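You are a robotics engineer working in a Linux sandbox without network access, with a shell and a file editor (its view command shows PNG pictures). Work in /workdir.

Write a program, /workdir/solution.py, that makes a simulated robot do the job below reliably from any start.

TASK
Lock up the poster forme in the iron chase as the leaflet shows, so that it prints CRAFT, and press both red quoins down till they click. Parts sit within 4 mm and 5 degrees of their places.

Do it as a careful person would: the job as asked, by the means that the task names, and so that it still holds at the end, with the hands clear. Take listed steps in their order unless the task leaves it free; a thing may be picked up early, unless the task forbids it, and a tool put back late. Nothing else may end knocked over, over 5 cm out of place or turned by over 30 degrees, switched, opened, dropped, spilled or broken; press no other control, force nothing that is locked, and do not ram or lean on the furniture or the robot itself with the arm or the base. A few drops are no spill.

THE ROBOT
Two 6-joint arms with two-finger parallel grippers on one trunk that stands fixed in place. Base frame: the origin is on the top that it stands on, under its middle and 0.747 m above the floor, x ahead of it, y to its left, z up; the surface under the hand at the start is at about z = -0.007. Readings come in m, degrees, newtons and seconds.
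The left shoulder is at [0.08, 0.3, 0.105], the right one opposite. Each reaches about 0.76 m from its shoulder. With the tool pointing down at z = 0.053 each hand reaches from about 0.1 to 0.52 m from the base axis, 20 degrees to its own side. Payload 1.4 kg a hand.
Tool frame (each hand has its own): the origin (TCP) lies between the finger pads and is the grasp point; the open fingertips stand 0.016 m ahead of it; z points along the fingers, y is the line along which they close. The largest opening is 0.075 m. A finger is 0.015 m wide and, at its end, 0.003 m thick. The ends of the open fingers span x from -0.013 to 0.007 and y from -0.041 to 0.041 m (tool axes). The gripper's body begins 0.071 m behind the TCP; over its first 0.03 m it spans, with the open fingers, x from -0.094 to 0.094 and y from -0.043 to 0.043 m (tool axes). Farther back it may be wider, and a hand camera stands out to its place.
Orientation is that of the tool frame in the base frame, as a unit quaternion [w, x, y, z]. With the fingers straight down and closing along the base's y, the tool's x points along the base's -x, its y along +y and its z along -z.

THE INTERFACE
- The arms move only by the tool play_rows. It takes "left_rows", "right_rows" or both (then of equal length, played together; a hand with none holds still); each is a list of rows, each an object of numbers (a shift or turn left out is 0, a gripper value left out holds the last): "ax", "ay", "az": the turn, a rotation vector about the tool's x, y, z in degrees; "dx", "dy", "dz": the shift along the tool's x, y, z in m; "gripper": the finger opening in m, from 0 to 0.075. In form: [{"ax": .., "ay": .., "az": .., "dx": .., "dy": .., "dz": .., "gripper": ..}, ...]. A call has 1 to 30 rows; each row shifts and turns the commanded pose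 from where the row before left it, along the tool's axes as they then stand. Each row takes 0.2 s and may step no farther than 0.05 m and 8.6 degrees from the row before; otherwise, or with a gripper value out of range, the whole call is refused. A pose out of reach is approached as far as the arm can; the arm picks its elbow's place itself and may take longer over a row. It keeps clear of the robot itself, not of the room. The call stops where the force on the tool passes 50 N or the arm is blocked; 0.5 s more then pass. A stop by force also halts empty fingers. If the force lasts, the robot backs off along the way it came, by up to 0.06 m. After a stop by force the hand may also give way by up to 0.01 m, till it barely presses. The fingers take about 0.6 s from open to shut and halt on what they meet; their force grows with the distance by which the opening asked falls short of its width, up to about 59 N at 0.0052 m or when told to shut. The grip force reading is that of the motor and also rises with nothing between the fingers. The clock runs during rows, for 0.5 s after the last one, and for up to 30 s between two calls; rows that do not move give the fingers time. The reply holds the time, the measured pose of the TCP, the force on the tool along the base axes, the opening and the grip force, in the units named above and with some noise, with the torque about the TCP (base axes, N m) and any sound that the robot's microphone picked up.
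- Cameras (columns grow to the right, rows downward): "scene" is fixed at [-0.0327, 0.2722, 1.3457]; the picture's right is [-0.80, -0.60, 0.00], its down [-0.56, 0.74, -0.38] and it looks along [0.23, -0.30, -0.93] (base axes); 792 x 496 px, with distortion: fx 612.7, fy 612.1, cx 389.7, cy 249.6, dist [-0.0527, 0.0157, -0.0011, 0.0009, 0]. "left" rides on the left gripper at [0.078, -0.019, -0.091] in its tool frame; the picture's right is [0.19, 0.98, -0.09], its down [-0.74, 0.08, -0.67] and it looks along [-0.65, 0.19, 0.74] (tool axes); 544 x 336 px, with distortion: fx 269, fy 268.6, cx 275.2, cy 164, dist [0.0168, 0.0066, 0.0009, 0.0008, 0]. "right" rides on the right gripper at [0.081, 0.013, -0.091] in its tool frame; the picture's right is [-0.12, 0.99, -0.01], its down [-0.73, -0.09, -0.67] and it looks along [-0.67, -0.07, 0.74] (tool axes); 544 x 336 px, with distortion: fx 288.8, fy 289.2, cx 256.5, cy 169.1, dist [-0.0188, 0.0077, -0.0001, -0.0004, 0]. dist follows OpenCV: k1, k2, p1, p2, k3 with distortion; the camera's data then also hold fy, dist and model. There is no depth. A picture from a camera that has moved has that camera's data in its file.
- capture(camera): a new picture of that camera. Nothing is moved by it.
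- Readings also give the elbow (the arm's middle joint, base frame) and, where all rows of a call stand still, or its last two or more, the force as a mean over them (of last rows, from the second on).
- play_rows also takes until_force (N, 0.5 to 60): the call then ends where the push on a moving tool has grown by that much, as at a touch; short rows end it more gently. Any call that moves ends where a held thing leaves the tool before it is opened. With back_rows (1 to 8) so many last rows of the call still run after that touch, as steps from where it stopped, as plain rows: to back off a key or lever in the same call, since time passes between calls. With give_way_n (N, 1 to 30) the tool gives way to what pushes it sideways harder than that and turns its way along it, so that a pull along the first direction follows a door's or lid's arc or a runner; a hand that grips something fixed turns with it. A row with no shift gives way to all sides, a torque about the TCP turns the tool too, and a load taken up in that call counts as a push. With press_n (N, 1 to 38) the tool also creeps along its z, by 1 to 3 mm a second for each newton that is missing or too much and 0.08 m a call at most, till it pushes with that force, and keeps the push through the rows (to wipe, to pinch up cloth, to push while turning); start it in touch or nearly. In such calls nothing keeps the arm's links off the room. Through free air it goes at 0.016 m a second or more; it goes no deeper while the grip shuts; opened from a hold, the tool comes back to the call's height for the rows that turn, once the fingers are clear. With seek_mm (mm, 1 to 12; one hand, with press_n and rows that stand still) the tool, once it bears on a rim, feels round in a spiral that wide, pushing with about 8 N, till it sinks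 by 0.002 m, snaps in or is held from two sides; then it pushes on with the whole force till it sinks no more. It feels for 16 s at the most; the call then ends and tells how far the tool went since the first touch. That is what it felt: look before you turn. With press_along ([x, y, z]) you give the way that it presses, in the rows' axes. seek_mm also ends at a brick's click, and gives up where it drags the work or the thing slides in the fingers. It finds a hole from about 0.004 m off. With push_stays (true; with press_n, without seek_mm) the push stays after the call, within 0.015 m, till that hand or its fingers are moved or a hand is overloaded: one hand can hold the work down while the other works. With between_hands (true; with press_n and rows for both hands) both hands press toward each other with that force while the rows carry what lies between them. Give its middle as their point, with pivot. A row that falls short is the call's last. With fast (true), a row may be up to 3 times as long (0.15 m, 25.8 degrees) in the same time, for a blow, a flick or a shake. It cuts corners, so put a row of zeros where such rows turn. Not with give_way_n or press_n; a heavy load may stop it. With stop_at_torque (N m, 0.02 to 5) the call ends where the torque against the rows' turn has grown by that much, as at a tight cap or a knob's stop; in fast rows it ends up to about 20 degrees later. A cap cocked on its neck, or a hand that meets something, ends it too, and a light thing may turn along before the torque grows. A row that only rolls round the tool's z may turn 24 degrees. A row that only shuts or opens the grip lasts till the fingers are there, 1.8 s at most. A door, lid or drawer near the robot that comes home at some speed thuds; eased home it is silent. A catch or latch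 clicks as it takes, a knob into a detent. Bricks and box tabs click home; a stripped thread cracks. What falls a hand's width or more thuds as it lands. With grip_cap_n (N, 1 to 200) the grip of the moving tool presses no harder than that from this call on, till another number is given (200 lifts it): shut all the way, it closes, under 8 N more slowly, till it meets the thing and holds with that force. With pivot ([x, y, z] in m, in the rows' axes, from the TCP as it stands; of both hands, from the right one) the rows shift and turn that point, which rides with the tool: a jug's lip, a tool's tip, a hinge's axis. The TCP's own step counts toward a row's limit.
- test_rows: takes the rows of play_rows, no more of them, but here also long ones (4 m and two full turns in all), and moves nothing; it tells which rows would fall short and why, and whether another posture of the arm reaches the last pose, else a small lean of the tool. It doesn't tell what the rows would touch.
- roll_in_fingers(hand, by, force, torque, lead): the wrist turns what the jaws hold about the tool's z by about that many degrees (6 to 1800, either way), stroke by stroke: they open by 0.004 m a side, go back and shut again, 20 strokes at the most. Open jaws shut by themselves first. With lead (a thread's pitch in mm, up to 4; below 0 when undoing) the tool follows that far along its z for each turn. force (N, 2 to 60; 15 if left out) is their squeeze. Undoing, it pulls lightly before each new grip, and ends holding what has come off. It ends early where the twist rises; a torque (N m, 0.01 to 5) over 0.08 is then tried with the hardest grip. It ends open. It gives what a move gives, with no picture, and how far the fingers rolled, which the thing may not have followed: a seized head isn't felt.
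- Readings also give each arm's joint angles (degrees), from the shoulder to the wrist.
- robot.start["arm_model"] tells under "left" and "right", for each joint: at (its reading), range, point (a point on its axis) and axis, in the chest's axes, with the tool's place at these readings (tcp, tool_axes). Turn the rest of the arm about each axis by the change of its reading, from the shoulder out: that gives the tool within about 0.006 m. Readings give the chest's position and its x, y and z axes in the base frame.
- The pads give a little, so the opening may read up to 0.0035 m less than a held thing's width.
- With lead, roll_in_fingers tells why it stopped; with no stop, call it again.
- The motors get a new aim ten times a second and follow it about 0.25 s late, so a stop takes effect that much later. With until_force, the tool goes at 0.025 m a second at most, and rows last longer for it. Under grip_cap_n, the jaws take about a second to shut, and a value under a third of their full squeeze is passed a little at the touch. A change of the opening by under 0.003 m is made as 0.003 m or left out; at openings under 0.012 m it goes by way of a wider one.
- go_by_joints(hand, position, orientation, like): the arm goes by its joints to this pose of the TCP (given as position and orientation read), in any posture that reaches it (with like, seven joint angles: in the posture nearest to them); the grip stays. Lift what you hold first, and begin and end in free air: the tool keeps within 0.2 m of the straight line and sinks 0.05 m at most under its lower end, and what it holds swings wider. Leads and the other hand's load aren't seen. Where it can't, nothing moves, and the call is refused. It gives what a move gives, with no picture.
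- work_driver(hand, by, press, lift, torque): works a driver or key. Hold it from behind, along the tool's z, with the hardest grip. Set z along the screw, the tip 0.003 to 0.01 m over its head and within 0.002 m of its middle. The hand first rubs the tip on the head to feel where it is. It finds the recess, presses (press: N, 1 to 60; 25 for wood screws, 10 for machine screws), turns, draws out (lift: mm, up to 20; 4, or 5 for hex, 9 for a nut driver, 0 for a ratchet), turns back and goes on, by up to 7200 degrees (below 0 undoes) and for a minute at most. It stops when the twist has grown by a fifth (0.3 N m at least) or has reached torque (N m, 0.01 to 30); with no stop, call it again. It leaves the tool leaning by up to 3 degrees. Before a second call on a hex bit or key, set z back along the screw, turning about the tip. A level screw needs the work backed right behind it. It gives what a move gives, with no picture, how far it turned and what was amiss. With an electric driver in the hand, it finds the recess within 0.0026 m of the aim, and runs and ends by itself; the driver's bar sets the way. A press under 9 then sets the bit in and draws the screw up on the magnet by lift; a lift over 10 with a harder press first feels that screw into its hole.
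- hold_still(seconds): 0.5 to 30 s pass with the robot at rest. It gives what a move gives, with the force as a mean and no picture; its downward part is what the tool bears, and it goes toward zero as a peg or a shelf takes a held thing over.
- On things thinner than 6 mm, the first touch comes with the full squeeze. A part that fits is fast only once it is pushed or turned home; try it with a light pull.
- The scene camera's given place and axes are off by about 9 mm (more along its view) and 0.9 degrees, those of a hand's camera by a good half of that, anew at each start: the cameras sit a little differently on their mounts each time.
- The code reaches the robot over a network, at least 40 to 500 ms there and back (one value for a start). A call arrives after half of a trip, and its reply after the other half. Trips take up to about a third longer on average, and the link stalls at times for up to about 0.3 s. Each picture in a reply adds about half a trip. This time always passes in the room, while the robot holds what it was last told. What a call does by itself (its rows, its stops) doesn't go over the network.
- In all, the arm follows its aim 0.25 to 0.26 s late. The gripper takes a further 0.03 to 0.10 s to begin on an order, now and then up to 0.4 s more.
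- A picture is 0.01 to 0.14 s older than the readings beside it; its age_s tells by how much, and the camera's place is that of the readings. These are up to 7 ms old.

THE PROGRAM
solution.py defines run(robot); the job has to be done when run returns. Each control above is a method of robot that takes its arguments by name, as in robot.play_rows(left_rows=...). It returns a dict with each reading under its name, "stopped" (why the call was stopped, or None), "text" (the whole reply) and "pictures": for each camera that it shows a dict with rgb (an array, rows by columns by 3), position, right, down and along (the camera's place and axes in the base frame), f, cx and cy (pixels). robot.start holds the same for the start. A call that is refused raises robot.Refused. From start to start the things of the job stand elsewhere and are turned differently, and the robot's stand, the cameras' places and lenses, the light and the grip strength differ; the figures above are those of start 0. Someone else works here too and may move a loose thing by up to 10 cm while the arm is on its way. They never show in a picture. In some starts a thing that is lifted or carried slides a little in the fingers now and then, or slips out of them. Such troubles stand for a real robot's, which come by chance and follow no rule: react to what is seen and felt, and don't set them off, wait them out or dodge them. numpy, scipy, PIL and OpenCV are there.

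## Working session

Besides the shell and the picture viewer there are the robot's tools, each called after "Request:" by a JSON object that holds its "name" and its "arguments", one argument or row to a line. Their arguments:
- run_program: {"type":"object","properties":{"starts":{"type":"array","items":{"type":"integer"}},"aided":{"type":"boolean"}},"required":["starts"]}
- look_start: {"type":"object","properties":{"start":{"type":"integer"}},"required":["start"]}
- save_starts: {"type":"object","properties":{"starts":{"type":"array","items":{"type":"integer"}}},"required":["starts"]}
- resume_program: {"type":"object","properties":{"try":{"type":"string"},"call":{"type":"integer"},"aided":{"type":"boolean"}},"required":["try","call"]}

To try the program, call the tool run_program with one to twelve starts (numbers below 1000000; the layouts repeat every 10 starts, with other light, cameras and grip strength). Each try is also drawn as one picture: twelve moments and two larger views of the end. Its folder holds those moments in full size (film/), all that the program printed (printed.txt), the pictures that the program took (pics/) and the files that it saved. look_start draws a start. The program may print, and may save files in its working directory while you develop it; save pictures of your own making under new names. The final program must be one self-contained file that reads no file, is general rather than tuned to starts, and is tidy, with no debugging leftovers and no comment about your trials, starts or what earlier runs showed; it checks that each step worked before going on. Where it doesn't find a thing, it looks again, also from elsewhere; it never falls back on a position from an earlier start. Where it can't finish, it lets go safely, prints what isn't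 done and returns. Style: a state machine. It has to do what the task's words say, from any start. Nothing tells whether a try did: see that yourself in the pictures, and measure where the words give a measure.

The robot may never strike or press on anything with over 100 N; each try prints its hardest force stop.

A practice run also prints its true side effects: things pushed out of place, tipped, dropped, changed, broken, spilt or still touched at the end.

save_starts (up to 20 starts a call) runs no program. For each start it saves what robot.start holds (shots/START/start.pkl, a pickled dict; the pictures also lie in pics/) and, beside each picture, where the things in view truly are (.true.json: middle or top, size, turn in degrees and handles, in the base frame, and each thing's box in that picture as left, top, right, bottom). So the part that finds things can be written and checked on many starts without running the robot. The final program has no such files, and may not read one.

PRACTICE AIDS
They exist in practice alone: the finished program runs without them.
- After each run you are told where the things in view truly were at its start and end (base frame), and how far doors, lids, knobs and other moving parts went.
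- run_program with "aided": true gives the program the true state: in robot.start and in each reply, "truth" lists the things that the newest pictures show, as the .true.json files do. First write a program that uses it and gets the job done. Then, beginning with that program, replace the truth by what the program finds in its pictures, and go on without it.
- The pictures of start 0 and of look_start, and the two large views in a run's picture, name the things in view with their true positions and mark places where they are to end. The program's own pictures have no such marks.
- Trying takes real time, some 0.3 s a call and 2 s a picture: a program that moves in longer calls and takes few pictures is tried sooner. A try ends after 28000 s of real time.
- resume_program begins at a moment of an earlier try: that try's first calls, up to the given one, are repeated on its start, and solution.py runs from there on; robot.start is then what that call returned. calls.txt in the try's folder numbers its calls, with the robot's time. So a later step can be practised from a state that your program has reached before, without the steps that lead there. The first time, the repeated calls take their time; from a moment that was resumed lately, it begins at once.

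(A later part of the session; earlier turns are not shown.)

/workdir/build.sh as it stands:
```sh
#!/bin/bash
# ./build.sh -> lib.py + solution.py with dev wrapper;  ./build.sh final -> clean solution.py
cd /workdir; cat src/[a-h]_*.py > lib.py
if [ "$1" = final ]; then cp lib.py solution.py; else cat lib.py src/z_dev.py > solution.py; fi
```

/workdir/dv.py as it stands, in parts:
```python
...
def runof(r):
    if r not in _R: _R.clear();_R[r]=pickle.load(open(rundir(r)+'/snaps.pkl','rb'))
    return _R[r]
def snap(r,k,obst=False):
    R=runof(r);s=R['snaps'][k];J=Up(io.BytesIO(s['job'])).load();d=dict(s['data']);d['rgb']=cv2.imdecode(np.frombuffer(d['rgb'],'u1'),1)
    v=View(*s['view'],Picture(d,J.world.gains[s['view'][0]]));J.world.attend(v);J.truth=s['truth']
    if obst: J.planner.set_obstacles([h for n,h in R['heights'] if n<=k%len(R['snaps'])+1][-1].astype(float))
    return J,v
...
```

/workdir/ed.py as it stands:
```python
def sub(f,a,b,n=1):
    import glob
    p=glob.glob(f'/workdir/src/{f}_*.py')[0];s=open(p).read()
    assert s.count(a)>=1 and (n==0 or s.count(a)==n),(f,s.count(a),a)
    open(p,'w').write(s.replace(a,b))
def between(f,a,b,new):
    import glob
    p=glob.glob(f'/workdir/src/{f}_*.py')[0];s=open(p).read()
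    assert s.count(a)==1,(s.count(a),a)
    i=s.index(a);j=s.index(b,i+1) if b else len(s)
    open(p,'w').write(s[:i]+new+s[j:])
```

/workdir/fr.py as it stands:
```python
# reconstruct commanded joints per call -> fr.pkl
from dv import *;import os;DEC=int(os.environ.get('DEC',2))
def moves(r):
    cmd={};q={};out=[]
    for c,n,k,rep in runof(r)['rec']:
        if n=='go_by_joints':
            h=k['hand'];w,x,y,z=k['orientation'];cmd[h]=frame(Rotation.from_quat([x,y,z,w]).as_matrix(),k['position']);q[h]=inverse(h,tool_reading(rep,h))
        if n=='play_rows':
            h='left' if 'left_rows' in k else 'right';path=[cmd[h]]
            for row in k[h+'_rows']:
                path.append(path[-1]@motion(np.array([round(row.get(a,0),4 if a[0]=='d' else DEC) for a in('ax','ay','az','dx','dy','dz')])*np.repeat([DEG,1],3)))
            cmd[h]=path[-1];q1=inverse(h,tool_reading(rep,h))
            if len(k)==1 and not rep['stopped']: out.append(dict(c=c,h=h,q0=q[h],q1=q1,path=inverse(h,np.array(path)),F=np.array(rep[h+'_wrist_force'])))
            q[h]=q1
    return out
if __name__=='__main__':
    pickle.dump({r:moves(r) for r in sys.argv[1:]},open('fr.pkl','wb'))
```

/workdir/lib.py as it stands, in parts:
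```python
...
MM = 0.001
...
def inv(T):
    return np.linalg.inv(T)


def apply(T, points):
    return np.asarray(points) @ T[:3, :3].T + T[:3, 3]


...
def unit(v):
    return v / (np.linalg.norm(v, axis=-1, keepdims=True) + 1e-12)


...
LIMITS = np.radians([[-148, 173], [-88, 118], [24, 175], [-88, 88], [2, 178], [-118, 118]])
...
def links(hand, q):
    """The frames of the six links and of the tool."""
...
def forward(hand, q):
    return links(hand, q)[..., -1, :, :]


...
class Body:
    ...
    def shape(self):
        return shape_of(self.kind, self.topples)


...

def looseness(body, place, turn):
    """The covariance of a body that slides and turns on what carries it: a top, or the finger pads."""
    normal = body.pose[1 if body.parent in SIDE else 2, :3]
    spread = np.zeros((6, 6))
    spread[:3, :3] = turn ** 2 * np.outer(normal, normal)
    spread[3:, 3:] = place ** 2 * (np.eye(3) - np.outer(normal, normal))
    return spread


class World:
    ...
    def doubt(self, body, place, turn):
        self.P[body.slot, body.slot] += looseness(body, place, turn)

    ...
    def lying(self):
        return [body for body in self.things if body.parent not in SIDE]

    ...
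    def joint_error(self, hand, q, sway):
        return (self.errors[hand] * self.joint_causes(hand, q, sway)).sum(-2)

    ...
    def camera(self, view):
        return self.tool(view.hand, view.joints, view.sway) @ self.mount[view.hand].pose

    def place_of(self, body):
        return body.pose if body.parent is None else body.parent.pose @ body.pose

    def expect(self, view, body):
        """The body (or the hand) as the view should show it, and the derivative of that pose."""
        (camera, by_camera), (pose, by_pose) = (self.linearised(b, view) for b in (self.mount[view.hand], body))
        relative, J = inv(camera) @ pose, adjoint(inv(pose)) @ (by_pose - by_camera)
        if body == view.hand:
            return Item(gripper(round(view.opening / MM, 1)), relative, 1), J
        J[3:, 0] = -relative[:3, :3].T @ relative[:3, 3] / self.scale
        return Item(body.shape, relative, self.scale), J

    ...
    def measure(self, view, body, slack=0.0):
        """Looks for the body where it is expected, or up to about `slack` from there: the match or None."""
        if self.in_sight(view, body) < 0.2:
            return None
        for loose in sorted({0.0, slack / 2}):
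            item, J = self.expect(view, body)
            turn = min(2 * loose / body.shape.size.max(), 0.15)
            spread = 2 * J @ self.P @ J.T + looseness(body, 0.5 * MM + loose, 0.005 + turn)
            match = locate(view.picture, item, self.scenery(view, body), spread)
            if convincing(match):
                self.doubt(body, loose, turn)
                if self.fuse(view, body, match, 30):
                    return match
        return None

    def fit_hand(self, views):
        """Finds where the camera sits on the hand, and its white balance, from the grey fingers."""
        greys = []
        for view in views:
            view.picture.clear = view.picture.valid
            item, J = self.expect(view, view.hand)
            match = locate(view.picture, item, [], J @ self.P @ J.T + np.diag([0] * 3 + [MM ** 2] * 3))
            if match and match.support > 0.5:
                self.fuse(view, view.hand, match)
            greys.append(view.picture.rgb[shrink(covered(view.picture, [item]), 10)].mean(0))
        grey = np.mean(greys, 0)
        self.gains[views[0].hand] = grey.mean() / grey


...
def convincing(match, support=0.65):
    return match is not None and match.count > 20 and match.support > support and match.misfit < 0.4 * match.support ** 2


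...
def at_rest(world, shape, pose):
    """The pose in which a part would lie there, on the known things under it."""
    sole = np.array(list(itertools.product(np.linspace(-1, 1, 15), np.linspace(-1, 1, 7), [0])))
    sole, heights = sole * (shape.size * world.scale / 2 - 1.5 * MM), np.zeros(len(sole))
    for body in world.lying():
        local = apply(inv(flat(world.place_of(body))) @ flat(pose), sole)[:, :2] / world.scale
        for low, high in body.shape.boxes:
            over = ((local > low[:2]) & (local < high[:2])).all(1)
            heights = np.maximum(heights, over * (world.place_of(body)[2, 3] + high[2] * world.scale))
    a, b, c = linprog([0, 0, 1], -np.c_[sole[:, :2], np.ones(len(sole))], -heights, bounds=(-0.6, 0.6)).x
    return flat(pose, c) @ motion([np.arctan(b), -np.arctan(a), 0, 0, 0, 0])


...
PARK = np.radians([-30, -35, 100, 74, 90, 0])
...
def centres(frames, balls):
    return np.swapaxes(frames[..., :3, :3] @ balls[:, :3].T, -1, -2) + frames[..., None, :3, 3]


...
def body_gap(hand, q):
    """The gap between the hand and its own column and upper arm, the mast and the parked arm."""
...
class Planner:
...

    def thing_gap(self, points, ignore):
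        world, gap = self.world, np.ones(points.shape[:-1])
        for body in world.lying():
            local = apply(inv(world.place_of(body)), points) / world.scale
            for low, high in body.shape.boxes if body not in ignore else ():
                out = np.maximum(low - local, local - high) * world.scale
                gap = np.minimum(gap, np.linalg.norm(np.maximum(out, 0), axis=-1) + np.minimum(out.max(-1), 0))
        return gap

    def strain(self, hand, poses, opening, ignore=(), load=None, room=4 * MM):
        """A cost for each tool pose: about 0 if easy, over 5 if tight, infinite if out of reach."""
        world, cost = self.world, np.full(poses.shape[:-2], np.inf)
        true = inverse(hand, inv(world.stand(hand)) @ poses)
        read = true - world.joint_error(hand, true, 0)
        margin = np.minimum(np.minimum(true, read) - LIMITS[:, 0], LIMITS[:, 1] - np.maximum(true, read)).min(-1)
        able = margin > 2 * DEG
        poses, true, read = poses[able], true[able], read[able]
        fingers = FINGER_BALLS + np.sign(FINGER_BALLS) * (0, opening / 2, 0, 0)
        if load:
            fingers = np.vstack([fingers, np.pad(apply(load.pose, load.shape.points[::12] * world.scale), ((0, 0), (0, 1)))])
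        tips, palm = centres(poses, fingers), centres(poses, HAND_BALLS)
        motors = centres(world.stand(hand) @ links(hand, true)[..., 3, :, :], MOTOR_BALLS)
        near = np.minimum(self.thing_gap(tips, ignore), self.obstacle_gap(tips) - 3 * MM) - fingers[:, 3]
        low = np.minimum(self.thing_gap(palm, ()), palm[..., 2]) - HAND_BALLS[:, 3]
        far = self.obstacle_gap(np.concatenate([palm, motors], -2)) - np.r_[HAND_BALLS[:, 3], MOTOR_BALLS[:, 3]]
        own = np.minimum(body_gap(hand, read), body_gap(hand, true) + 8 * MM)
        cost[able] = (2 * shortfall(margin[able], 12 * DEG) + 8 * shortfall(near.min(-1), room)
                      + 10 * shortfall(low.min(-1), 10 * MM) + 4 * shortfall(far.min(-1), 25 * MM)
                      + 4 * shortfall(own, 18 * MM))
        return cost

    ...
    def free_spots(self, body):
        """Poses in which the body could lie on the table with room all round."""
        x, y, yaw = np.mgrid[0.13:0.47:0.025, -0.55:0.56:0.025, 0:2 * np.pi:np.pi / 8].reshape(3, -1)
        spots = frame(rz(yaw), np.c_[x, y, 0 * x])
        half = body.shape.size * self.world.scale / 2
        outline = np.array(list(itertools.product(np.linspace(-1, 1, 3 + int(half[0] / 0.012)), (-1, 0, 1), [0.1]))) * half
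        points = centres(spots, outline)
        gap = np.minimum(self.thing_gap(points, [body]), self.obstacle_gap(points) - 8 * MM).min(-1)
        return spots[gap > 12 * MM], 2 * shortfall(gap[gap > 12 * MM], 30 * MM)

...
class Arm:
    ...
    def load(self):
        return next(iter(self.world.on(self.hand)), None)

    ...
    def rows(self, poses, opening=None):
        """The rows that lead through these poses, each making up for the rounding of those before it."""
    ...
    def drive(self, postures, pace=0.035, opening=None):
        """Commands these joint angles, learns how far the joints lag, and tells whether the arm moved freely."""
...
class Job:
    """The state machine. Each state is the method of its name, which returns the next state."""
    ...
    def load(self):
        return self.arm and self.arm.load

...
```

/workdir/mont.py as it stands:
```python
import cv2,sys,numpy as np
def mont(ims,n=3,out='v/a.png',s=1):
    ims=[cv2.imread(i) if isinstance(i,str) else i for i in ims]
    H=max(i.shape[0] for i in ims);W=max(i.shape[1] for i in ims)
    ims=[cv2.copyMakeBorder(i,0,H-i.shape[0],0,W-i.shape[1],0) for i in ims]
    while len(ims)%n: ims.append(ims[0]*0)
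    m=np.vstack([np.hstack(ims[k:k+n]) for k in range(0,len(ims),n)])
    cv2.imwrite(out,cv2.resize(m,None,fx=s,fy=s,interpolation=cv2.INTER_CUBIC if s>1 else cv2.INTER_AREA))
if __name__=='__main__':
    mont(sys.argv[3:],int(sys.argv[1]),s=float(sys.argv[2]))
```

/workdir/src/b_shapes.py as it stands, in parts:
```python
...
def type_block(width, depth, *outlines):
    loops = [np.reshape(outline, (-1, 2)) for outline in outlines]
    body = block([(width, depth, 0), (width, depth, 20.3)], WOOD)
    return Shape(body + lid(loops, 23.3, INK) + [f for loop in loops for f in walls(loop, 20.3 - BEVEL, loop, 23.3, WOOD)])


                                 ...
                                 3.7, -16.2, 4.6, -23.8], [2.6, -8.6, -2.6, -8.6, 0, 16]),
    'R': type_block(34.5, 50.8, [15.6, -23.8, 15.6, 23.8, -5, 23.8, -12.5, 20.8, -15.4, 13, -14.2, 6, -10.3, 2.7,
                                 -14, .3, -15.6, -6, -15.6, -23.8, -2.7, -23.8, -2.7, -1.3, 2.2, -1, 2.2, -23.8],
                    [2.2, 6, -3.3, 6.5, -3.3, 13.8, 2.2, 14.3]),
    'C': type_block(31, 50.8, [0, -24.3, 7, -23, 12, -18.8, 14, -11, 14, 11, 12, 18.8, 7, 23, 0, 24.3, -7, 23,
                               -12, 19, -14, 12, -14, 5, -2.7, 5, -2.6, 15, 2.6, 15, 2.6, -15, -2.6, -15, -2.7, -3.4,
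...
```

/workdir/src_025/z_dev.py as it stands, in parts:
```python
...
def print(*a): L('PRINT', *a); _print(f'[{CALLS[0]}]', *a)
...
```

View /workdir/v/a.png

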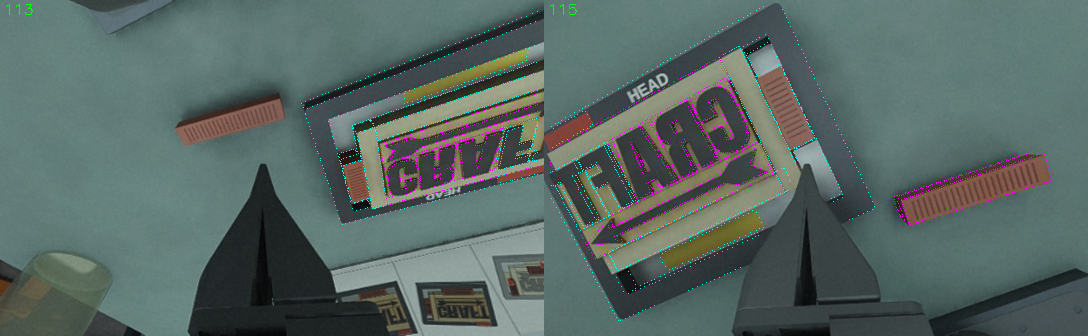

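```bash
cd /workdir && export OMP_NUM_THREADS=1 OPENBLAS_NUM_THREADS=1; cat > e9.py <<'E'
from ed import *
between('b',"    'R': type_block","    'C': type_block","""    'R': type_block(34.5, 50.8, [15.6, -23.8, 15.6, 23.8, -5, 23.8, -10.3, 22.9, -13.4, 20.7, -15.2, 16.9, -15.7, 11.5,
                                 -15.2, 6.1, -13.9, 3.3, -11.3, 1.5, -14, -.6, -15.4, -5.2, -15.4, -23.8, -2.6, -23.8,
                                 -2.6, -3.3, 2.2, -2.6, 2.2, -23.8], [2.3, 6, -3.1, 6.7, -3.1, 14.3, 2.3, 14.9]),
""")
between('e',"    def thing_gap","    def strain","")
sub('e',"self.thing_gap(tips","world.gap(tips")
sub('e',"self.thing_gap(palm, ())","world.gap(palm)")
sub('e',"self.thing_gap(points","self.world.gap(points")
sub('d',"    def expect(self, view, body):",'''    def gap(self, points, ignore=()):
        """How far points are from the lying things; negative inside them."""
        gap = np.ones(points.shape[:-1])
        for body in self.lying():
            local = apply(inv(self.place_of(body)), points) / self.scale
            for low, high in body.shape.boxes if body not in ignore else ():
                out = np.maximum(low - local, local - high) * self.scale
                gap = np.minimum(gap, np.linalg.norm(np.maximum(out, 0), axis=-1) + np.minimum(out.max(-1), 0))
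        return gap

    def intrusion(self, shape, pose, ignore=()):
        """How deep a part in this pose would stick in other things."""
        return -self.gap(apply(pose, (FOOTPRINT / 2 + (0, 0, 0.35)) * shape.size * self.scale), ignore).min()

    def expect(self, view, body):''')
sub('d',"\n\n\ndef looseness","\nFOOTPRINT = np.array(list(itertools.product(np.linspace(-1, 1, 15), np.linspace(-1, 1, 7), [0])))\n\n\ndef looseness")
sub('d','''    sole = np.array(list(itertools.product(np.linspace(-1, 1, 15), np.linspace(-1, 1, 7), [0])))
    sole, heights = sole * (shape.size * world.scale / 2 - 1.5 * MM), np.zeros(len(sole))''','''    sole, heights = FOOTPRINT * (shape.size * world.scale / 2 - 1.5 * MM), np.zeros(len(FOOTPRINT))''')
sub('d','''            if convincing(match):
                self.doubt(body, loose, turn)''','''            if self.credible(view, body, match) if loose else convincing(match):
                self.doubt(body, loose, turn)''')
sub('d','''    def fit_hand(self, views):''','''    def credible(self, view, body, match):
        """Whether a match is good enough to show that a body has moved, and puts it where there is room for it."""
        return convincing(match, 0.8) and not (
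            isinstance(body.parent, Body) and self.intrusion(body.shape, self.camera(view) @ match.pose, [body]) > 3 * MM)

    def fit_hand(self, views):''')
E
python3 e9.py; ./build.sh; sed -i 's/F=np.array(rep\[h+._wrist_force.\]))/F=np.array(rep[h+"_wrist_force"]),o=rep[h+"_opening"])/' fr.py; python3 fr.py 20_30 20_19 20_14 24_31 24_33 24_36 25_40 25_42 25_46 28_200 28_201 28_202 28_203 28_204 28_205 28_206 28_207 28_208 28_209 29_209
cat > t21.py <<'E'
from dv import *
D=pickle.load(open('fr.pkl','rb'));rows=[]
for r in D:
    W=snap(r,len(runof(r)['snaps'])-1)[0].world
    for m in D[r]:
        h,q=m['h'],m['q1'];t=q+W.joint_error(h,q,0)
        L=links(h,t);seg=apply(inv(L[6])@L[1],np.linspace((.019,0,0),(.01,0,.264),100))
        j=np.argmin(np.abs(seg[:,2]+.065));p=seg[j];rad=np.hypot(p[0]+.044,p[1]);ang=np.degrees(np.arctan2(p[1],p[0]+.044))
        tr=np.degrees(m['path'][-1]-q)
        if rad<.185 and abs(ang)>25: rows.append((r,m['c'],h[0],np.abs(tr[3:]).max().round(1),np.degrees(t).round().astype(int).tolist(),round(rad*1000),round(ang),j,round(m['o']*1000),tr.round(1)[3:]))
last=None
for x in rows:
    key=(x[0],x[3]>1.2,x[5]//8,x[6]//10,x[8]//5)
    if key!=last and (x[3]>1.2 or x[5]<168): print('*' if x[3]>1.2 else ' ',*x)
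    last=key
E
python3 t21.py | cut -c1-120
```

```text
  20_30 207 l 0.2 [104, -27, 136, 65, 83, -50] 140 -45 5 67 [-0.1 -0.2  0. ]
* 20_30 211 l 1.7 [104, -26, 142, 57, 83, -50] 136 -45 0 67 [1.7 0.5 0.2]
  20_30 214 l 1.2 [104, -26, 141, 57, 83, -50] 137 -45 0 67 [1.2 0.2 0.2]
* 20_30 215 l 1.6 [104, -27, 141, 57, 83, -50] 136 -45 0 67 [1.6 0.1 0.1]
  20_30 229 l 0.4 [104, -27, 136, 61, 83, -50] 148 -45 2 67 [ 0.4 -0.1  0.1]
  20_19 133 l 0.7 [27, -20, 133, 67, 89, -50] 150 -50 10 46 [ 0.4  0.1 -0.7]
  20_19 135 l 0.6 [28, -19, 137, 63, 90, -50] 139 -50 3 46 [-0.4  0.6  0.6]
  20_19 142 l 0.8 [26, -16, 142, 56, 90, -51] 137 -52 0 46 [-0.2  0.8 -0.5]
* 20_19 143 l 1.3 [26, -16, 142, 56, 90, -51] 137 -52 0 46 [-0.1  1.3 -0.1]
  20_19 144 l 1.2 [27, -17, 142, 56, 91, -51] 138 -52 0 46 [ 0.   1.2 -0.1]
  20_19 145 l 0.9 [27, -16, 142, 56, 91, -51] 137 -52 0 50 [-0.2  0.9 -0. ]
  20_19 146 l 0.4 [26, -19, 133, 68, 91, -52] 149 -52 11 50 [ 0.4  0.4 -0. ]
  20_19 150 l 0.7 [43, -10, 134, 70, 98, -34] 141 -40 12 0 [0.4 0.7 0.7]
  20_19 153 l 0.6 [43, -7, 139, 62, 98, -34] 132 -40 0 0 [-0.6  0.4  0.5]
  20_19 154 l 0.5 [40, -6, 138, 61, 99, -37] 140 -43 1 0 [-0.4  0.5 -0.4]
  20_19 156 l 0.3 [41, -11, 130, 74, 99, -36] 150 -42 19 0 [ 0.3  0.1 -0.1]
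  20_19 169 l 0.7 [33, -16, 130, 66, 89, -45] 165 -44 12 46 [0.1 0.  0.7]
  20_19 171 l 0.5 [34, -15, 134, 62, 90, -43] 158 -43 4 46 [-0.2  0.5  0.4]
* 20_19 184 l 1.6 [32, -13, 139, 55, 90, -45] 155 -45 0 46 [1.6 0.5 0.2]
  20_19 185 l 0.8 [32, -13, 139, 56, 90, -45] 152 -45 0 51 [0.5 0.8 0.1]
  20_19 186 l 0.4 [32, -16, 131, 67, 90, -45] 162 -45 12 51 [ 0.4 -0.  -0.1]
  20_19 190 l 0.4 [44, -13, 134, 66, 94, -33] 147 -36 9 0 [-0.3  0.4  0.4]
  20_19 193 l 0.4 [44, -11, 139, 59, 94, -33] 141 -36 0 0 [-0.4  0.2 -0.3]
  20_19 194 l 0.5 [41, -8, 138, 58, 94, -37] 150 -39 0 0 [-0.4  0.4 -0.5]
  20_19 198 l 0.5 [42, -13, 130, 70, 94, -36] 159 -38 16 0 [0.5 0.2 0.1]
  20_19 229 l 0.4 [33, -15, 139, 50, 83, -44] 166 -41 0 46 [-0.4 -0.  -0.4]
  20_19 231 l 0.5 [32, -15, 139, 50, 83, -45] 167 -42 0 51 [-0.3  0.5 -0.3]
  20_19 236 l 0.4 [56, -11, 133, 63, 102, -21] 162 -29 5 0 [0.2 0.2 0.4]
  20_19 242 l 0.7 [52, -6, 137, 54, 102, -24] 167 -31 0 0 [-0.6  0.4 -0.7]
  20_19 246 l 0.5 [53, -8, 136, 55, 101, -24] 166 -30 0 0 [0.2 0.2 0.5]
  20_19 287 l 0.4 [-37, -12, 133, 72, 101, -38] 142 -45 15 65 [ 0.4 -0.  -0.3]
  20_19 289 l 0.4 [-37, -10, 138, 65, 101, -38] 134 -46 4 65 [-0.2 -0.4 -0.3]
  20_19 292 l 0.3 [-38, -8, 141, 60, 101, -38] 133 -46 0 46 [-0.3 -0.2 -0.2]
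  20_19 293 l 0.6 [-37, -12, 133, 72, 101, -38] 142 -45 15 46 [ 0.6  0.  -0.2]
  20_19 328 l 0.4 [42, -22, 133, 62, 85, -35] 162 -31 5 22 [ 0.3 -0.4 -0.3]
  20_19 330 l 0.4 [42, -20, 137, 58, 84, -34] 153 -31 0 22 [-0.2 -0.4  0.3]
  20_19 334 l 0.5 [42, -20, 137, 57, 84, -34] 154 -30 0 22 [-0.  -0.5  0.2]
  20_19 335 l 0.4 [42, -18, 141, 51, 84, -34] 152 -31 0 22 [-0.4 -0.  -0.1]
  20_19 337 l 0.5 [41, -19, 142, 51, 84, -36] 150 -33 0 22 [-0.3  0.1 -0.5]
  20_19 338 l 0.5 [40, -19, 142, 51, 84, -36] 149 -33 0 28 [-0.5  0.5 -0.2]
  20_19 339 l 0.3 [40, -22, 133, 63, 84, -37] 158 -32 5 28 [ 0.3 -0.2 -0.3]
  20_19 504 l 0.5 [45, -13, 130, 69, 81, -33] 161 -27 15 0 [ 0.3 -0.3 -0.5]
  20_19 506 l 0.4 [46, -11, 134, 63, 81, -32] 154 -26 5 0 [-0.4 -0.4  0.3]
  20_14 439 r 0.5 [53, -24, 138, 60, 75, -64] 145 53 0 34 [-0.4 -0.5 -0.2]
  20_14 441 r 0.7 [54, -23, 143, 54, 75, -64] 139 55 0 34 [-0.7 -0.5  0.1]
  20_14 444 r 0.4 [54, -21, 147, 48, 75, -63] 135 57 0 15 [-0.4 -0.4  0.3]
  20_14 445 r 0.6 [54, -25, 139, 59, 75, -63] 141 53 0 15 [ 0.6 -0.2 -0.3]
  24_31 183 r 0.7 [85, -19, 140, 49, 102, 50] 165 -45 0 67 [-0.5 -0.4 -0.7]
  24_31 187 r 0.1 [85, -17, 143, 43, 102, 50] 162 -46 0 48 [-0.1 -0.  -0. ]
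  24_31 401 r 0.7 [-57, -29, 131, 76, 54, 94] 151 -124 11 0 [ 0.2 -0.7 -0.3]
  24_31 415 r 0.6 [22, -19, 136, 61, 83, 112] 152 -117 1 16 [-0.5 -0.6  0.4]
  24_31 417 r 0.5 [23, -19, 140, 56, 82, 113] 147 -117 0 16 [-0.5 -0.5 -0. ]
  24_31 432 r 1.2 [23, -15, 144, 48, 82, 113] 150 -117 0 21 [-1.2 -0.7  0. ]
  24_31 433 r 0.9 [23, -19, 136, 59, 82, 113] 153 -119 0 21 [ 0.9 -0.5 -0.2]
  24_31 511 r 0.5 [7, -27, 142, 56, 99, 96] 139 -91 0 0 [0.3 0.5 0.4]
  24_31 513 r 0.6 [7, -26, 144, 54, 99, 96] 135 -92 0 0 [-0.4  0.6  0.6]
  24_31 514 r 0.4 [7, -26, 144, 54, 99, 97] 136 -92 0 0 [-0.1  0.4  0.3]
  24_31 515 r 0.4 [7, -24, 147, 48, 99, 97] 133 -93 0 0 [-0.4 -0.2 -0. ]
  24_31 516 r 0.5 [7, -23, 147, 48, 99, 96] 138 -93 0 0 [-0.5 -0.2 -0. ]
  24_31 517 r 0.3 [7, -25, 147, 49, 99, 97] 135 -93 0 0 [0.3 0.3 0.2]
  24_31 518 r 0.3 [7, -27, 138, 61, 99, 96] 143 -90 0 0 [ 0.3  0.  -0.1]
  24_31 523 r 0.5 [-66, -12, 133, 72, 82, 32] 143 -38 16 37 [ 0.4 -0.5 -0.4]
  24_31 525 r 0.4 [-66, -9, 138, 65, 81, 32] 133 -38 5 37 [-0.2 -0.4 -0.2]
  24_31 528 r 0.5 [-66, -7, 141, 60, 81, 32] 130 -38 0 18 [-0.5 -0.3 -0.2]
  24_31 529 r 0.6 [-66, -12, 134, 72, 81, 32] 139 -38 15 18 [ 0.6 -0.4 -0.2]
  24_31 531 r 0.9 [13, -24, 139, 61, 74, 103] 136 -115 0 18 [-0.3 -0.9  0.2]
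  24_31 533 r 0.6 [14, -22, 145, 54, 74, 103] 132 -112 0 18 [-0.4 -0.6  0.2]
  24_31 540 r 1.0 [13, -21, 147, 50, 74, 103] 130 -111 0 23 [-1.  -0.6 -0. ]
  24_31 562 r 0.5 [31, -13, 136, 57, 90, 100] 162 -100 0 10 [-0.2 -0.5  0.1]
  24_33 82 r 0.6 [41, -20, 137, 55, 102, 52] 162 -46 0 34 [-0.4  0.6  0.5]
  24_33 86 r 0.6 [40, -15, 145, 42, 102, 52] 159 -49 0 34 [-0.3  0.6  0.1]
  24_33 88 r 0.4 [41, -16, 145, 42, 102, 53] 159 -49 0 15 [-0.3  0.4 -0.2]
  24_33 126 l 0.7 [25, -3, 133, 76, 91, -30] 135 -31 20 48 [ 0.1  0.7 -0.3]
* 24_33 131 l 1.5 [25, 4, 139, 66, 91, -30] 128 -31 5 48 [-1.5  0.1 -0. ]
* 24_33 132 l 1.3 [25, 4, 139, 65, 91, -31] 127 -31 4 48 [-1.3  0.2  0.1]
  24_33 134 l 1.1 [25, 4, 139, 65, 91, -30] 129 -31 4 48 [-1.1  0.4  0. ]
  24_33 136 l 0.4 [25, 4, 139, 64, 91, -30] 129 -31 3 27 [-0.4  0.4 -0.2]
  24_33 459 l 0.6 [-15, -24, 137, 68, 91, 76] 131 76 8 37 [-0.6 -0.   0.2]
  24_33 461 l 0.5 [-17, -22, 142, 61, 91, 75] 122 75 0 37 [-0.5 -0.  -0.2]
  24_33 465 l 0.3 [-17, -20, 146, 55, 91, 75] 122 75 0 18 [-0.3  0.1 -0.2]
  24_33 466 l 0.3 [-16, -24, 137, 67, 91, 75] 132 75 8 18 [0.3 0.2 0.3]
  24_36 196 r 0.4 [37, -11, 137, 55, 89, 37] 163 -37 0 45 [-0.4 -0.2  0.2]
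  24_36 199 r 0.5 [37, -9, 140, 50, 89, 37] 162 -38 0 26 [-0.5 -0.1 -0. ]
  25_40 108 r 0.6 [67, -33, 144, 60, 137, -101] 133 131 0 0 [-0.   0.6 -0.4]
  25_40 219 l 0.5 [103, -28, 136, 65, 83, -48] 139 -44 6 67 [-0.2 -0.5 -0.4]
  25_40 221 l 0.4 [102, -26, 141, 58, 83, -49] 135 -45 0 67 [-0.   0.2 -0.4]
* 25_40 223 l 1.6 [102, -26, 142, 58, 83, -50] 134 -45 0 67 [ 1.6  0.4 -0. ]
* 25_40 229 l 1.8 [103, -25, 145, 51, 83, -49] 137 -46 0 67 [1.8 0.1 0.1]
  25_40 234 l 0.4 [102, -27, 136, 62, 83, -50] 149 -46 3 67 [ 0.4 -0.3 -0.1]
  25_40 472 r 0.8 [-14, -36, 134, 70, 56, 110] 146 -137 4 0 [ 0.4 -0.7  0.8]
  25_40 556 r 0.8 [19, -13, 157, -15, 116, -65] 148 47 0 15 [-0.8  0.4 -0.5]
* 25_40 558 r 1.7 [19, -3, 162, -29, 115, -65] 125 39 0 14 [-1.7  0.8  0.4]
  25_40 559 r 0.5 [19, 0, 163, -34, 116, -65] 120 36 0 14 [-0.2  0.3  0.5]
  25_40 560 r 0.8 [20, 1, 163, -35, 117, -65] 120 35 0 20 [ 0.8 -0.3  0.4]
  25_40 561 r 0.5 [22, -2, 165, -34, 119, -62] 116 32 0 20 [0.1 0.5 0.3]
  25_40 562 r 0.4 [22, -17, 160, -14, 119, -62] 140 43 0 20 [ 0.4 -0.1  0.2]
  25_40 585 r 0.7 [25, -11, 155, -11, 120, -60] 161 42 0 15 [-0.7  0.6  0.3]
* 25_40 587 r 1.5 [26, -1, 159, -27, 121, -59] 141 32 0 15 [-1.5  0.3 -0.1]
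  25_40 588 r 0.7 [26, 2, 160, -31, 121, -60] 136 30 0 14 [-0.7 -0.4 -0.2]
  25_40 589 r 0.9 [26, 2, 160, -32, 121, -60] 136 29 0 20 [-0.  -0.9 -0. ]
  25_40 590 r 1.1 [29, -1, 162, -29, 123, -58] 132 27 0 20 [0.  1.1 0.6]
  25_40 591 r 0.5 [29, -13, 157, -12, 123, -58] 154 37 0 20 [ 0.5  0.  -0. ]
  25_42 325 l 0.6 [41, -23, 136, 64, 83, -50] 146 -45 5 55 [-0.6 -0.1 -0.1]
  25_42 327 l 0.3 [42, -21, 141, 57, 83, -49] 141 -45 0 55 [-0.3 -0.2 -0.2]
  25_42 330 l 0.6 [41, -21, 145, 52, 83, -49] 137 -46 0 36 [-0.6 -0.3 -0.5]
  25_42 331 l 0.4 [41, -24, 136, 64, 83, -49] 146 -45 5 36 [ 0.4 -0.1  0. ]
  25_42 387 l 0.7 [66, -27, 138, 72, 97, 101] 120 95 12 51 [-0.7  0.4  0.1]
  25_42 389 l 0.6 [66, -26, 143, 66, 97, 100] 107 93 1 51 [-0.6  0.4 -0.2]
  25_42 392 l 0.3 [65, -25, 147, 60, 97, 100] 105 95 0 33 [-0.2  0.3  0.1]
  25_42 393 l 0.3 [64, -28, 138, 72, 97, 100] 119 94 11 33 [0.2 0.3 0.2]
  25_42 575 r 1.0 [17, -16, 133, 62, 90, -63] 158 63 5 34 [-0.3  0.3 -1. ]
  25_42 580 r 0.2 [16, -12, 141, 50, 90, -64] 154 64 0 16 [-0.2 -0.1  0.1]
  25_46 222 r 0.8 [88, -11, 137, 62, 111, -68] 145 83 0 49 [-0.2  0.8 -0.2]
  25_46 224 r 0.6 [89, -5, 143, 51, 112, -67] 146 78 0 49 [-0.3  0.6  0.3]
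  25_46 226 r 0.3 [89, -4, 144, 49, 113, -67] 147 77 0 53 [-0.3  0.1  0.2]
  25_46 227 r 0.5 [89, -10, 138, 62, 113, -67] 144 84 0 53 [ 0.5  0.3 -0.1]
  25_46 233 r 0.4 [41, -14, 133, 61, 89, 63] 164 -64 5 67 [-0.4 -0.3  0.4]
  25_46 237 r 0.3 [41, -10, 141, 49, 90, 64] 159 -64 0 67 [-0.3  0.2  0.2]
  25_46 238 r 0.3 [41, -10, 141, 49, 89, 64] 160 -64 0 49 [-0.2  0.3  0.1]
  25_46 476 r 0.7 [-37, -24, 135, 64, 55, 100] 160 -124 0 0 [ 0.6 -0.7  0.1]
  25_46 481 r 0.7 [53, -30, 138, 67, 125, -99] 137 128 0 0 [ 0.5  0.7 -0.3]
  28_200 181 l 0.4 [110, -21, 134, 66, 89, -44] 146 -43 8 67 [-0.3  0.3  0.4]
  28_200 183 l 0.6 [110, -18, 139, 59, 89, -44] 141 -44 0 67 [-0.6  0.3 -0.1]
  28_200 185 l 0.3 [111, -17, 142, 53, 89, -44] 145 -43 0 67 [ 0.3  0.2 -0.1]
* 28_200 187 l 1.5 [110, -18, 143, 53, 89, -44] 143 -43 0 67 [ 1.5  0.6 -0.6]
* 28_200 190 l 1.6 [110, -17, 143, 52, 89, -44] 144 -43 0 67 [ 1.6  1.  -0.2]
* 28_200 191 l 1.8 [110, -17, 143, 52, 89, -44] 143 -43 0 67 [ 1.8  1.4 -0.4]
  28_200 194 l 0.2 [110, -21, 134, 64, 89, -44] 153 -43 6 67 [0.2 0.1 0.1]
  28_201 169 r 0.4 [85, -19, 140, 49, 102, 50] 164 -45 0 67 [-0.3  0.3 -0.4]
  28_201 174 r 0.3 [86, -18, 143, 44, 102, 50] 162 -46 0 48 [ 0.3 -0.2 -0.1]
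  28_201 473 r 0.6 [8, -27, 142, 56, 99, 97] 138 -92 0 0 [0.5 0.4 0.6]
  28_201 476 r 0.4 [8, -27, 144, 54, 99, 97] 135 -92 0 0 [-0.1  0.4  0.3]
  28_201 479 r 0.2 [8, -23, 147, 48, 99, 97] 136 -93 0 0 [-0.2  0.  -0.2]
  28_201 480 r 0.4 [8, -25, 147, 49, 99, 97] 133 -93 0 0 [0.4 0.2 0.3]
  28_201 481 r 0.7 [8, -28, 138, 60, 99, 97] 140 -90 0 0 [ 0.7  0.2 -0.2]
  28_201 486 r 0.5 [-65, -12, 133, 72, 82, 32] 143 -38 16 37 [ 0.5 -0.5 -0.4]
  28_201 488 r 0.6 [-66, -10, 138, 66, 82, 32] 131 -38 5 37 [-0.3 -0.6 -0.2]
  28_201 491 r 0.6 [-66, -7, 141, 60, 82, 32] 130 -38 0 18 [-0.1 -0.6 -0.3]
  28_201 492 r 0.8 [-65, -12, 134, 72, 82, 32] 140 -38 15 18 [ 0.8 -0.3 -0.1]
  28_201 506 r 0.6 [54, -39, 155, 56, 118, -99] 88 117 0 0 [-0.6  0.5  0.1]
  28_201 507 r 0.6 [57, -42, 159, 55, 121, -106] 77 122 0 0 [-0.2  0.6 -0.4]
  28_201 509 r 0.6 [58, -41, 161, 51, 120, -106] 72 119 0 0 [-0.3  0.6 -0.3]
  28_201 510 r 0.7 [57, -38, 165, 45, 120, -106] 68 112 0 0 [-0.7  0.6 -0. ]
  28_201 511 r 1.2 [61, -33, 164, 44, 122, -102] 73 109 0 0 [-1.2 -1.  -0.3]
* 28_201 512 r 1.9 [60, -33, 164, 45, 122, -102] 73 109 0 0 [-1.9 -1.8 -0.4]
* 28_201 514 r 1.7 [60, -33, 164, 45, 122, -102] 73 110 0 0 [-1.7 -1.6 -0.5]
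  28_201 517 r 0.3 [60, -40, 155, 60, 122, -102] 83 126 0 0 [ 0.3 -0.3 -0.3]
  28_201 522 r 0.5 [-55, -11, 133, 71, 80, 39] 143 -46 14 37 [ 0.5 -0.5  0.5]
  28_201 527 r 0.5 [-55, -7, 140, 59, 80, 39] 136 -46 0 19 [-0.5 -0.3 -0. ]
  28_201 528 r 0.9 [-55, -11, 133, 71, 80, 39] 144 -46 14 19 [ 0.9 -0.2  0.2]
  28_201 566 r 0.7 [-6, -29, 134, 71, 63, 69] 143 -91 8 0 [-0.  -0.7  0.3]
  28_201 567 r 0.5 [-22, -36, 138, 72, 54, 100] 126 -135 1 0 [-0.3 -0.5  0.4]
  28_202 443 r 0.5 [18, -15, 132, 63, 90, -63] 163 63 6 34 [ 0.5 -0.1 -0. ]
  28_202 445 r 0.3 [18, -13, 137, 56, 90, -63] 158 63 0 34 [-0.3 -0.1  0.2]
  28_202 448 r 0.4 [19, -11, 140, 51, 90, -63] 157 63 0 16 [-0.4 -0.   0. ]
  28_202 449 r 0.5 [19, -15, 133, 62, 90, -63] 161 63 6 16 [ 0.5 -0.1  0. ]
  28_203 82 r 0.8 [41, -19, 136, 55, 101, 52] 167 -46 0 34 [-0.3  0.5  0.8]
  28_203 89 r 0.4 [42, -16, 144, 42, 102, 53] 160 -49 0 15 [-0.1  0.4 -0.3]
  28_203 136 l 0.6 [28, 4, 132, 78, 93, -27] 136 -30 23 49 [ 0.6  0.5 -0.4]
* 28_203 140 l 1.7 [29, 12, 135, 69, 93, -27] 139 -29 11 48 [-1.7 -0.2 -0.1]
* 28_203 148 l 1.9 [28, 12, 135, 69, 93, -27] 138 -29 10 28 [-1.9  0.5  0. ]
  28_203 149 l 0.7 [28, 6, 130, 80, 93, -28] 140 -30 26 28 [ 0.7  0.1 -0. ]
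  28_203 438 l 0.5 [-16, -23, 137, 68, 90, 75] 131 75 8 37 [-0.4 -0.2  0.5]
  28_203 440 l 0.7 [-18, -22, 142, 61, 90, 74] 124 74 0 37 [-0.3  0.7  0.3]
  28_203 443 l 0.5 [-17, -20, 146, 56, 91, 74] 123 74 0 18 [-0.5  0.3  0.1]
  28_203 444 l 0.4 [-17, -23, 137, 68, 91, 75] 131 74 8 18 [ 0.3  0.4 -0.1]
  28_204 430 r 0.9 [53, -24, 137, 61, 75, -63] 145 52 0 34 [-0.1 -0.5 -0.9]
  28_204 432 r 0.5 [52, -24, 143, 55, 75, -64] 139 55 0 34 [-0.5 -0.2 -0.4]
  28_204 435 r 0.3 [52, -21, 147, 49, 75, -64] 137 57 0 15 [-0.3 -0.1 -0.1]
  28_204 436 r 0.6 [52, -24, 138, 60, 75, -64] 144 53 0 15 [ 0.6 -0.3 -0.5]
  28_205 291 l 0.6 [21, -16, 133, 65, 89, -55] 154 -54 8 54 [-0.6 -0.5  0.4]
  28_205 293 l 0.4 [22, -15, 138, 58, 89, -54] 148 -53 0 54 [-0.2 -0.4  0.2]
  28_205 296 l 0.4 [22, -13, 142, 53, 89, -54] 148 -53 0 35 [-0.3 -0.4 -0.3]
  28_205 297 l 0.6 [22, -16, 133, 64, 89, -54] 155 -54 7 35 [ 0.6 -0.1  0. ]
  28_205 588 r 0.6 [-13, -33, 133, 67, 56, 111] 157 -137 2 0 [ 0.4 -0.5  0.6]
  28_206 185 r 0.6 [34, -13, 132, 62, 89, 34] 167 -34 5 45 [-0.5 -0.2  0.6]
  28_206 190 r 0.3 [33, -9, 140, 50, 89, 34] 163 -34 0 26 [-0.3  0.   0.2]
  28_207 216 l 0.6 [3, 6, 128, 77, 78, 20] 153 28 23 66 [ 0.4 -0.6  0.3]
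  28_207 218 l 0.4 [3, 9, 132, 70, 78, 20] 150 28 14 66 [-0.4 -0.3  0.4]
  28_207 221 l 0.6 [3, 12, 134, 66, 78, 20] 151 28 7 48 [-0.6 -0.3  0.3]
  28_207 222 l 0.7 [3, 6, 129, 77, 78, 20] 152 29 23 48 [ 0.7 -0.3  0. ]
  28_207 255 l 0.5 [-26, -20, 132, 70, 76, -82] 149 -72 13 50 [ 0.5 -0.4 -0.5]
  28_207 256 l 0.5 [-32, -25, 137, 72, 75, -104] 123 -91 11 50 [ 0.3 -0.5 -0.1]
  28_207 258 l 0.5 [-31, -24, 143, 66, 75, -104] 108 -90 0 50 [-0.3 -0.5 -0. ]
  28_207 260 l 0.5 [-31, -22, 147, 61, 75, -103] 108 -92 0 50 [-0.5 -0.5  0.1]
  28_207 261 l 0.5 [-31, -22, 147, 60, 75, -103] 107 -92 0 32 [-0.4 -0.5  0. ]
  28_207 262 l 0.5 [-30, -25, 138, 73, 75, -103] 119 -90 10 32 [ 0.3 -0.5  0. ]
  28_207 457 l 1.0 [40, -15, 131, 65, 89, 98] 164 99 9 71 [-0.6 -0.3  1. ]
  28_207 459 l 0.6 [41, -13, 136, 58, 89, 99] 156 100 0 71 [-0.6  0.2  0.1]
  28_207 462 l 0.5 [40, -11, 140, 53, 89, 99] 156 100 0 53 [-0.5  0.5 -0.3]
  28_207 463 l 0.8 [40, -15, 132, 64, 89, 99] 162 100 8 53 [ 0.8  0.2 -0.1]
  28_209 129 l 0.6 [28, -20, 134, 67, 89, -50] 148 -49 10 46 [ 0.3  0.1 -0.6]
  28_209 131 l 0.6 [28, -20, 138, 63, 89, -50] 138 -50 3 46 [-0.2 -0.2 -0.6]
  28_209 137 l 0.6 [27, -18, 143, 56, 89, -50] 134 -50 0 46 [-0.6  0.1 -0.1]
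  28_209 139 l 0.6 [26, -18, 143, 56, 89, -52] 135 -52 0 46 [-0.6  0.  -0.5]
  28_209 142 l 0.6 [26, -18, 143, 55, 89, -52] 134 -52 0 50 [-0.6  0.3 -0.3]
  28_209 143 l 0.4 [25, -21, 134, 67, 89, -53] 145 -52 9 50 [ 0.4  0.  -0.3]
  28_209 147 l 0.5 [44, -10, 135, 69, 98, -33] 138 -40 11 0 [0.4 0.4 0.5]
  28_209 149 l 0.3 [44, -10, 137, 67, 99, -33] 133 -40 6 0 [-0.3  0.1  0.2]
  28_209 151 l 0.5 [41, -6, 139, 61, 99, -36] 138 -42 0 0 [-0.3  0.4 -0.5]
  28_209 153 l 0.5 [42, -10, 131, 73, 99, -35] 148 -41 17 0 [0.5 0.3 0.2]
  28_209 167 l 0.3 [34, -16, 131, 65, 89, -44] 162 -44 10 46 [ 0.3 -0.1  0.2]
  28_209 169 l 0.4 [35, -14, 135, 61, 90, -44] 156 -43 3 46 [-0.4  0.4  0.2]
  28_209 178 l 0.5 [32, -13, 140, 54, 90, -45] 151 -45 0 50 [0.5 0.3 0.1]
  28_209 179 l 0.3 [32, -17, 132, 66, 90, -45] 160 -45 10 50 [ 0.3 -0.  -0. ]
  28_209 183 l 0.6 [45, -13, 135, 66, 94, -34] 145 -36 8 0 [0.1 0.5 0.6]
  28_209 185 l 0.5 [45, -12, 136, 64, 94, -33] 142 -36 4 0 [-0.4  0.5  0.4]
  28_209 188 l 0.5 [41, -9, 138, 58, 94, -36] 149 -39 0 0 [-0.4  0.4 -0.5]
  28_209 190 l 0.4 [42, -13, 130, 70, 94, -36] 157 -39 16 0 [0.4 0.4 0.2]
  28_209 263 l 0.4 [-37, -11, 134, 71, 101, -38] 141 -46 14 65 [ 0.4 -0.1 -0. ]
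  28_209 265 l 0.5 [-37, -10, 138, 65, 101, -38] 134 -46 4 65 [-0.5 -0.5 -0.1]
  28_209 268 l 0.4 [-37, -8, 141, 59, 100, -38] 131 -46 0 46 [-0.4 -0.2  0.1]
  28_209 269 l 0.4 [-37, -12, 134, 71, 100, -38] 138 -46 13 46 [ 0.4 -0.2  0.1]
  28_209 305 l 0.6 [44, -22, 134, 62, 85, -34] 158 -31 4 23 [ 0.2 -0.3 -0.6]
  28_209 307 l 0.3 [43, -22, 139, 57, 85, -34] 149 -31 0 23 [-0.2 -0.3 -0.3]
  28_209 317 l 0.7 [42, -20, 144, 50, 84, -35] 145 -32 0 28 [-0.4  0.4 -0.7]
  28_209 318 l 0.5 [42, -23, 135, 62, 84, -35] 153 -31 3 28 [ 0.5 -0.1 -0.3]
  28_209 680 l 0.5 [10, -1, 137, 67, 81, 20] 133 27 7 0 [-0.2 -0.5  0.5]
  28_209 692 l 0.4 [9, -6, 130, 79, 82, 20] 143 26 25 0 [ 0.4  0.3 -0.4]
  28_209 700 l 0.7 [-1, -32, 134, 72, 67, 105] 138 123 11 0 [ 0.2 -0.7  0.2]
  29_209 129 l 0.7 [27, -20, 133, 67, 89, -50] 149 -49 11 46 [ 0.4  0.1 -0.7]
  29_209 131 l 0.6 [27, -19, 137, 64, 89, -50] 140 -50 4 46 [-0.5 -0.1 -0.6]
  29_209 136 l 0.3 [27, -18, 142, 56, 89, -50] 135 -50 0 46 [-0.3  0.2  0. ]
  29_209 138 l 0.3 [24, -18, 143, 56, 89, -53] 135 -52 0 46 [-0.2  0.3 -0.3]
  29_209 140 l 0.4 [25, -18, 142, 56, 89, -52] 135 -52 0 50 [-0.2  0.4  0.1]
  29_209 141 l 0.2 [24, -21, 133, 68, 89, -53] 148 -52 11 50 [ 0.2  0.1 -0.1]
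  29_209 145 l 0.6 [43, -11, 135, 70, 98, -33] 139 -39 12 0 [0.3 0.6 0.2]
  29_209 148 l 0.5 [44, -8, 139, 62, 98, -33] 131 -40 0 0 [-0.5  0.4 -0.1]
  29_209 149 l 0.5 [40, -6, 138, 62, 99, -36] 140 -42 1 0 [-0.5  0.5 -0.2]
  29_209 151 l 0.5 [41, -11, 130, 74, 99, -35] 150 -41 19 0 [ 0.5  0.2 -0. ]
  29_209 165 l 0.7 [33, -16, 131, 66, 90, -44] 162 -44 11 46 [ 0.2 -0.2  0.7]
  29_209 167 l 0.8 [34, -15, 134, 62, 90, -43] 158 -43 5 46 [-0.5  0.8  0.6]
  29_209 173 l 0.5 [32, -14, 139, 55, 90, -44] 152 -44 0 50 [-0.5  0.4 -0.4]
  29_209 174 l 0.5 [32, -17, 131, 66, 90, -45] 162 -45 11 50 [ 0.5 -0.  -0.3]
  29_209 178 l 0.5 [39, -21, 137, 64, 89, -38] 137 -38 4 0 [-0.4 -0.2  0.5]
  29_209 180 l 0.3 [40, -20, 139, 61, 90, -38] 132 -38 0 0 [-0.3 -0.3  0.3]
  29_209 182 l 0.5 [36, -16, 141, 55, 89, -41] 141 -41 0 0 [-0.4 -0.1 -0.5]
  29_209 183 l 0.5 [37, -17, 141, 56, 89, -40] 139 -40 0 0 [ 0.3 -0.2  0.5]
  29_209 184 l 0.2 [37, -20, 133, 68, 89, -40] 151 -40 12 0 [ 0.2 -0.   0.1]
  29_209 264 l 0.3 [-37, -12, 133, 72, 101, -38] 141 -46 15 65 [ 0.1 -0.3 -0.1]
  29_209 266 l 0.6 [-37, -10, 137, 65, 100, -38] 135 -46 5 65 [-0.6 -0.3 -0.3]
  29_209 269 l 0.5 [-38, -7, 141, 60, 100, -38] 133 -46 0 46 [-0.5 -0.2 -0. ]
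  29_209 270 l 0.7 [-38, -12, 133, 72, 100, -38] 141 -45 14 46 [ 0.7 -0.  -0.2]
  29_209 770 l 0.7 [4, -29, 132, 73, 69, 94] 145 109 14 0 [-0.4 -0.7  0.2]
  29_209 771 l 0.8 [-2, -31, 133, 73, 67, 104] 142 122 12 0 [-0.5 -0.5  0.8]
```

```bash
cd /workdir && cat lib.py > solution.py && cat >> solution.py <<'E'

def run(robot):
    job = Job(robot); a = job.arms['right']
    robot.capture(camera='scene')
    spot = np.array([0.04, 0.16, 0.12])
    for cam in ([0.12, -0.12, 0.2], [0.33, 0.0, 0.16]):
        best = None
        rnd = np.random.default_rng(0); Q = rnd.uniform(LIMITS[:, 0] + .2, LIMITS[:, 1] - .25, (300000, 6)); Q[:, 0] = rnd.uniform(-.3, 1.3, len(Q))
        T = forward('right', Q); C = T @ job.world.given_mount['right']
        c = np.linalg.norm(C[:, :3, 3] - cam, axis=1) * 5 + np.linalg.norm(unit(centres(inv(C), spot[None])[:, 0]) - unit(np.array([0, -.25, 1])), axis=1) + 9 * (T[:, 2, 3] < .1) + 9 * (T[:, 0, 3] > .36)
        k = next(k for k in np.argsort(c) if body_gap('right', Q[k]) > .04 and links('right', Q[k])[3:, 2, 3].min() > .12)
        a.drive([PARK * (0, 1, 1, 1, 1, 1), Q[k]], opening=.075); robot.capture(camera='right'); print(c[k])
E
```

```text
(no output)
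```

Request:
{"name": "resume_program", "arguments": {
  "try": "028_start200",
  "call": 191
}}

```text
start 200: the program crashed; ended at 355 s after 0 calls; force stops 0; side effects: the hand isn't clear of fm letter f; picture: runs/030_start200/film.png
truly, at the start (base frame, m): iron chase middle [0.3, -0.091, 0.001], turned -86.0 degrees; wooden t letter middle [0.451, 0.082, 0.005], turned 70.0 degrees; wooden f letter middle [0.058, 0.151, 0.005], turned 25.0 degrees; wooden a letter middle [0.255, 0.108, 0.005], turned -56.0 degrees; wooden r letter middle [0.424, -0.132, 0.005], turned -162.0 degrees; wooden c letter middle [0.31, 0.162, 0.005], turned 84.0 degrees; wooden arrow block middle [0.269, -0.256, 0.005], turned -7.0 degrees; long furniture strip middle [0.289, -0.348, 0.001], turned 4.0 degrees; short furniture strip middle [0.426, -0.423, 0.001], turned -120.0 degrees; long wedge quoin middle [0.153, -0.009, 0.004], turned 70.0 degrees; short wedge quoin middle [0.153, 0.115, 0.004], turned -31.0 degrees; wooden k letter middle [0.387, 0.303, 0.005], turned -68.0 degrees; wooden e letter middle [0.36, 0.231, 0.006], turned -111.0 degrees; cardboard core middle [0.327, -0.574, 0.126], turned 11.0 degrees; tub middle [0.644, -0.452, 0.057], turned -110.0 degrees; poster forme leaflet middle [0.622, -0.086, 0.126], turned -92.0 degrees
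truly, at the end (base frame, m): iron chase middle [0.3, -0.091, 0.001], turned -86.0 degrees; wooden t letter middle [0.316, -0.008, 0.008], turned -86.0 degrees; wooden f letter middle [0.058, 0.151, 0.005], turned 25.0 degrees; wooden r letter middle [0.424, -0.132, 0.005], turned -162.0 degrees; wooden arrow block middle [0.269, -0.256, 0.005], turned -7.0 degrees; long furniture strip middle [0.136, -0.465, 0.001], turned -53.0 degrees; long furniture strip middle [0.354, -0.069, 0.005], turned 94.0 degrees; short furniture strip middle [0.426, -0.423, 0.001], turned -120.0 degrees; short wedge quoin middle [0.153, 0.115, 0.004], turned -31.0 degrees; cardboard core middle [0.327, -0.574, 0.126], turned 11.0 degrees; wooden e letter middle [0.36, 0.231, 0.006], turned -111.0 degrees; wooden k letter middle [0.387, 0.303, 0.005], turned -68.0 degrees; chemical bottle middle [0.457, -0.616, 0.1], turned -164.0 degrees
Traceback (most recent call last):
  File "solution.py", line 2095, in run
    job = Job(robot); a = job.arms['right']
  File "solution.py", line 1644, in __init__
    self.robot, self.world = robot, World(robot.start)
                                    ~~~~~^^^^^^^^^^^^^
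  File "solution.py", line 681, in __init__
    self.given_mount[hand] = inv(tool_reading(start, hand)) @ camera_reading(start['pictures'][hand])
                                                                             ~~~~~~~~~~~~~~~~~^^^^^^
KeyError: 'left'
```

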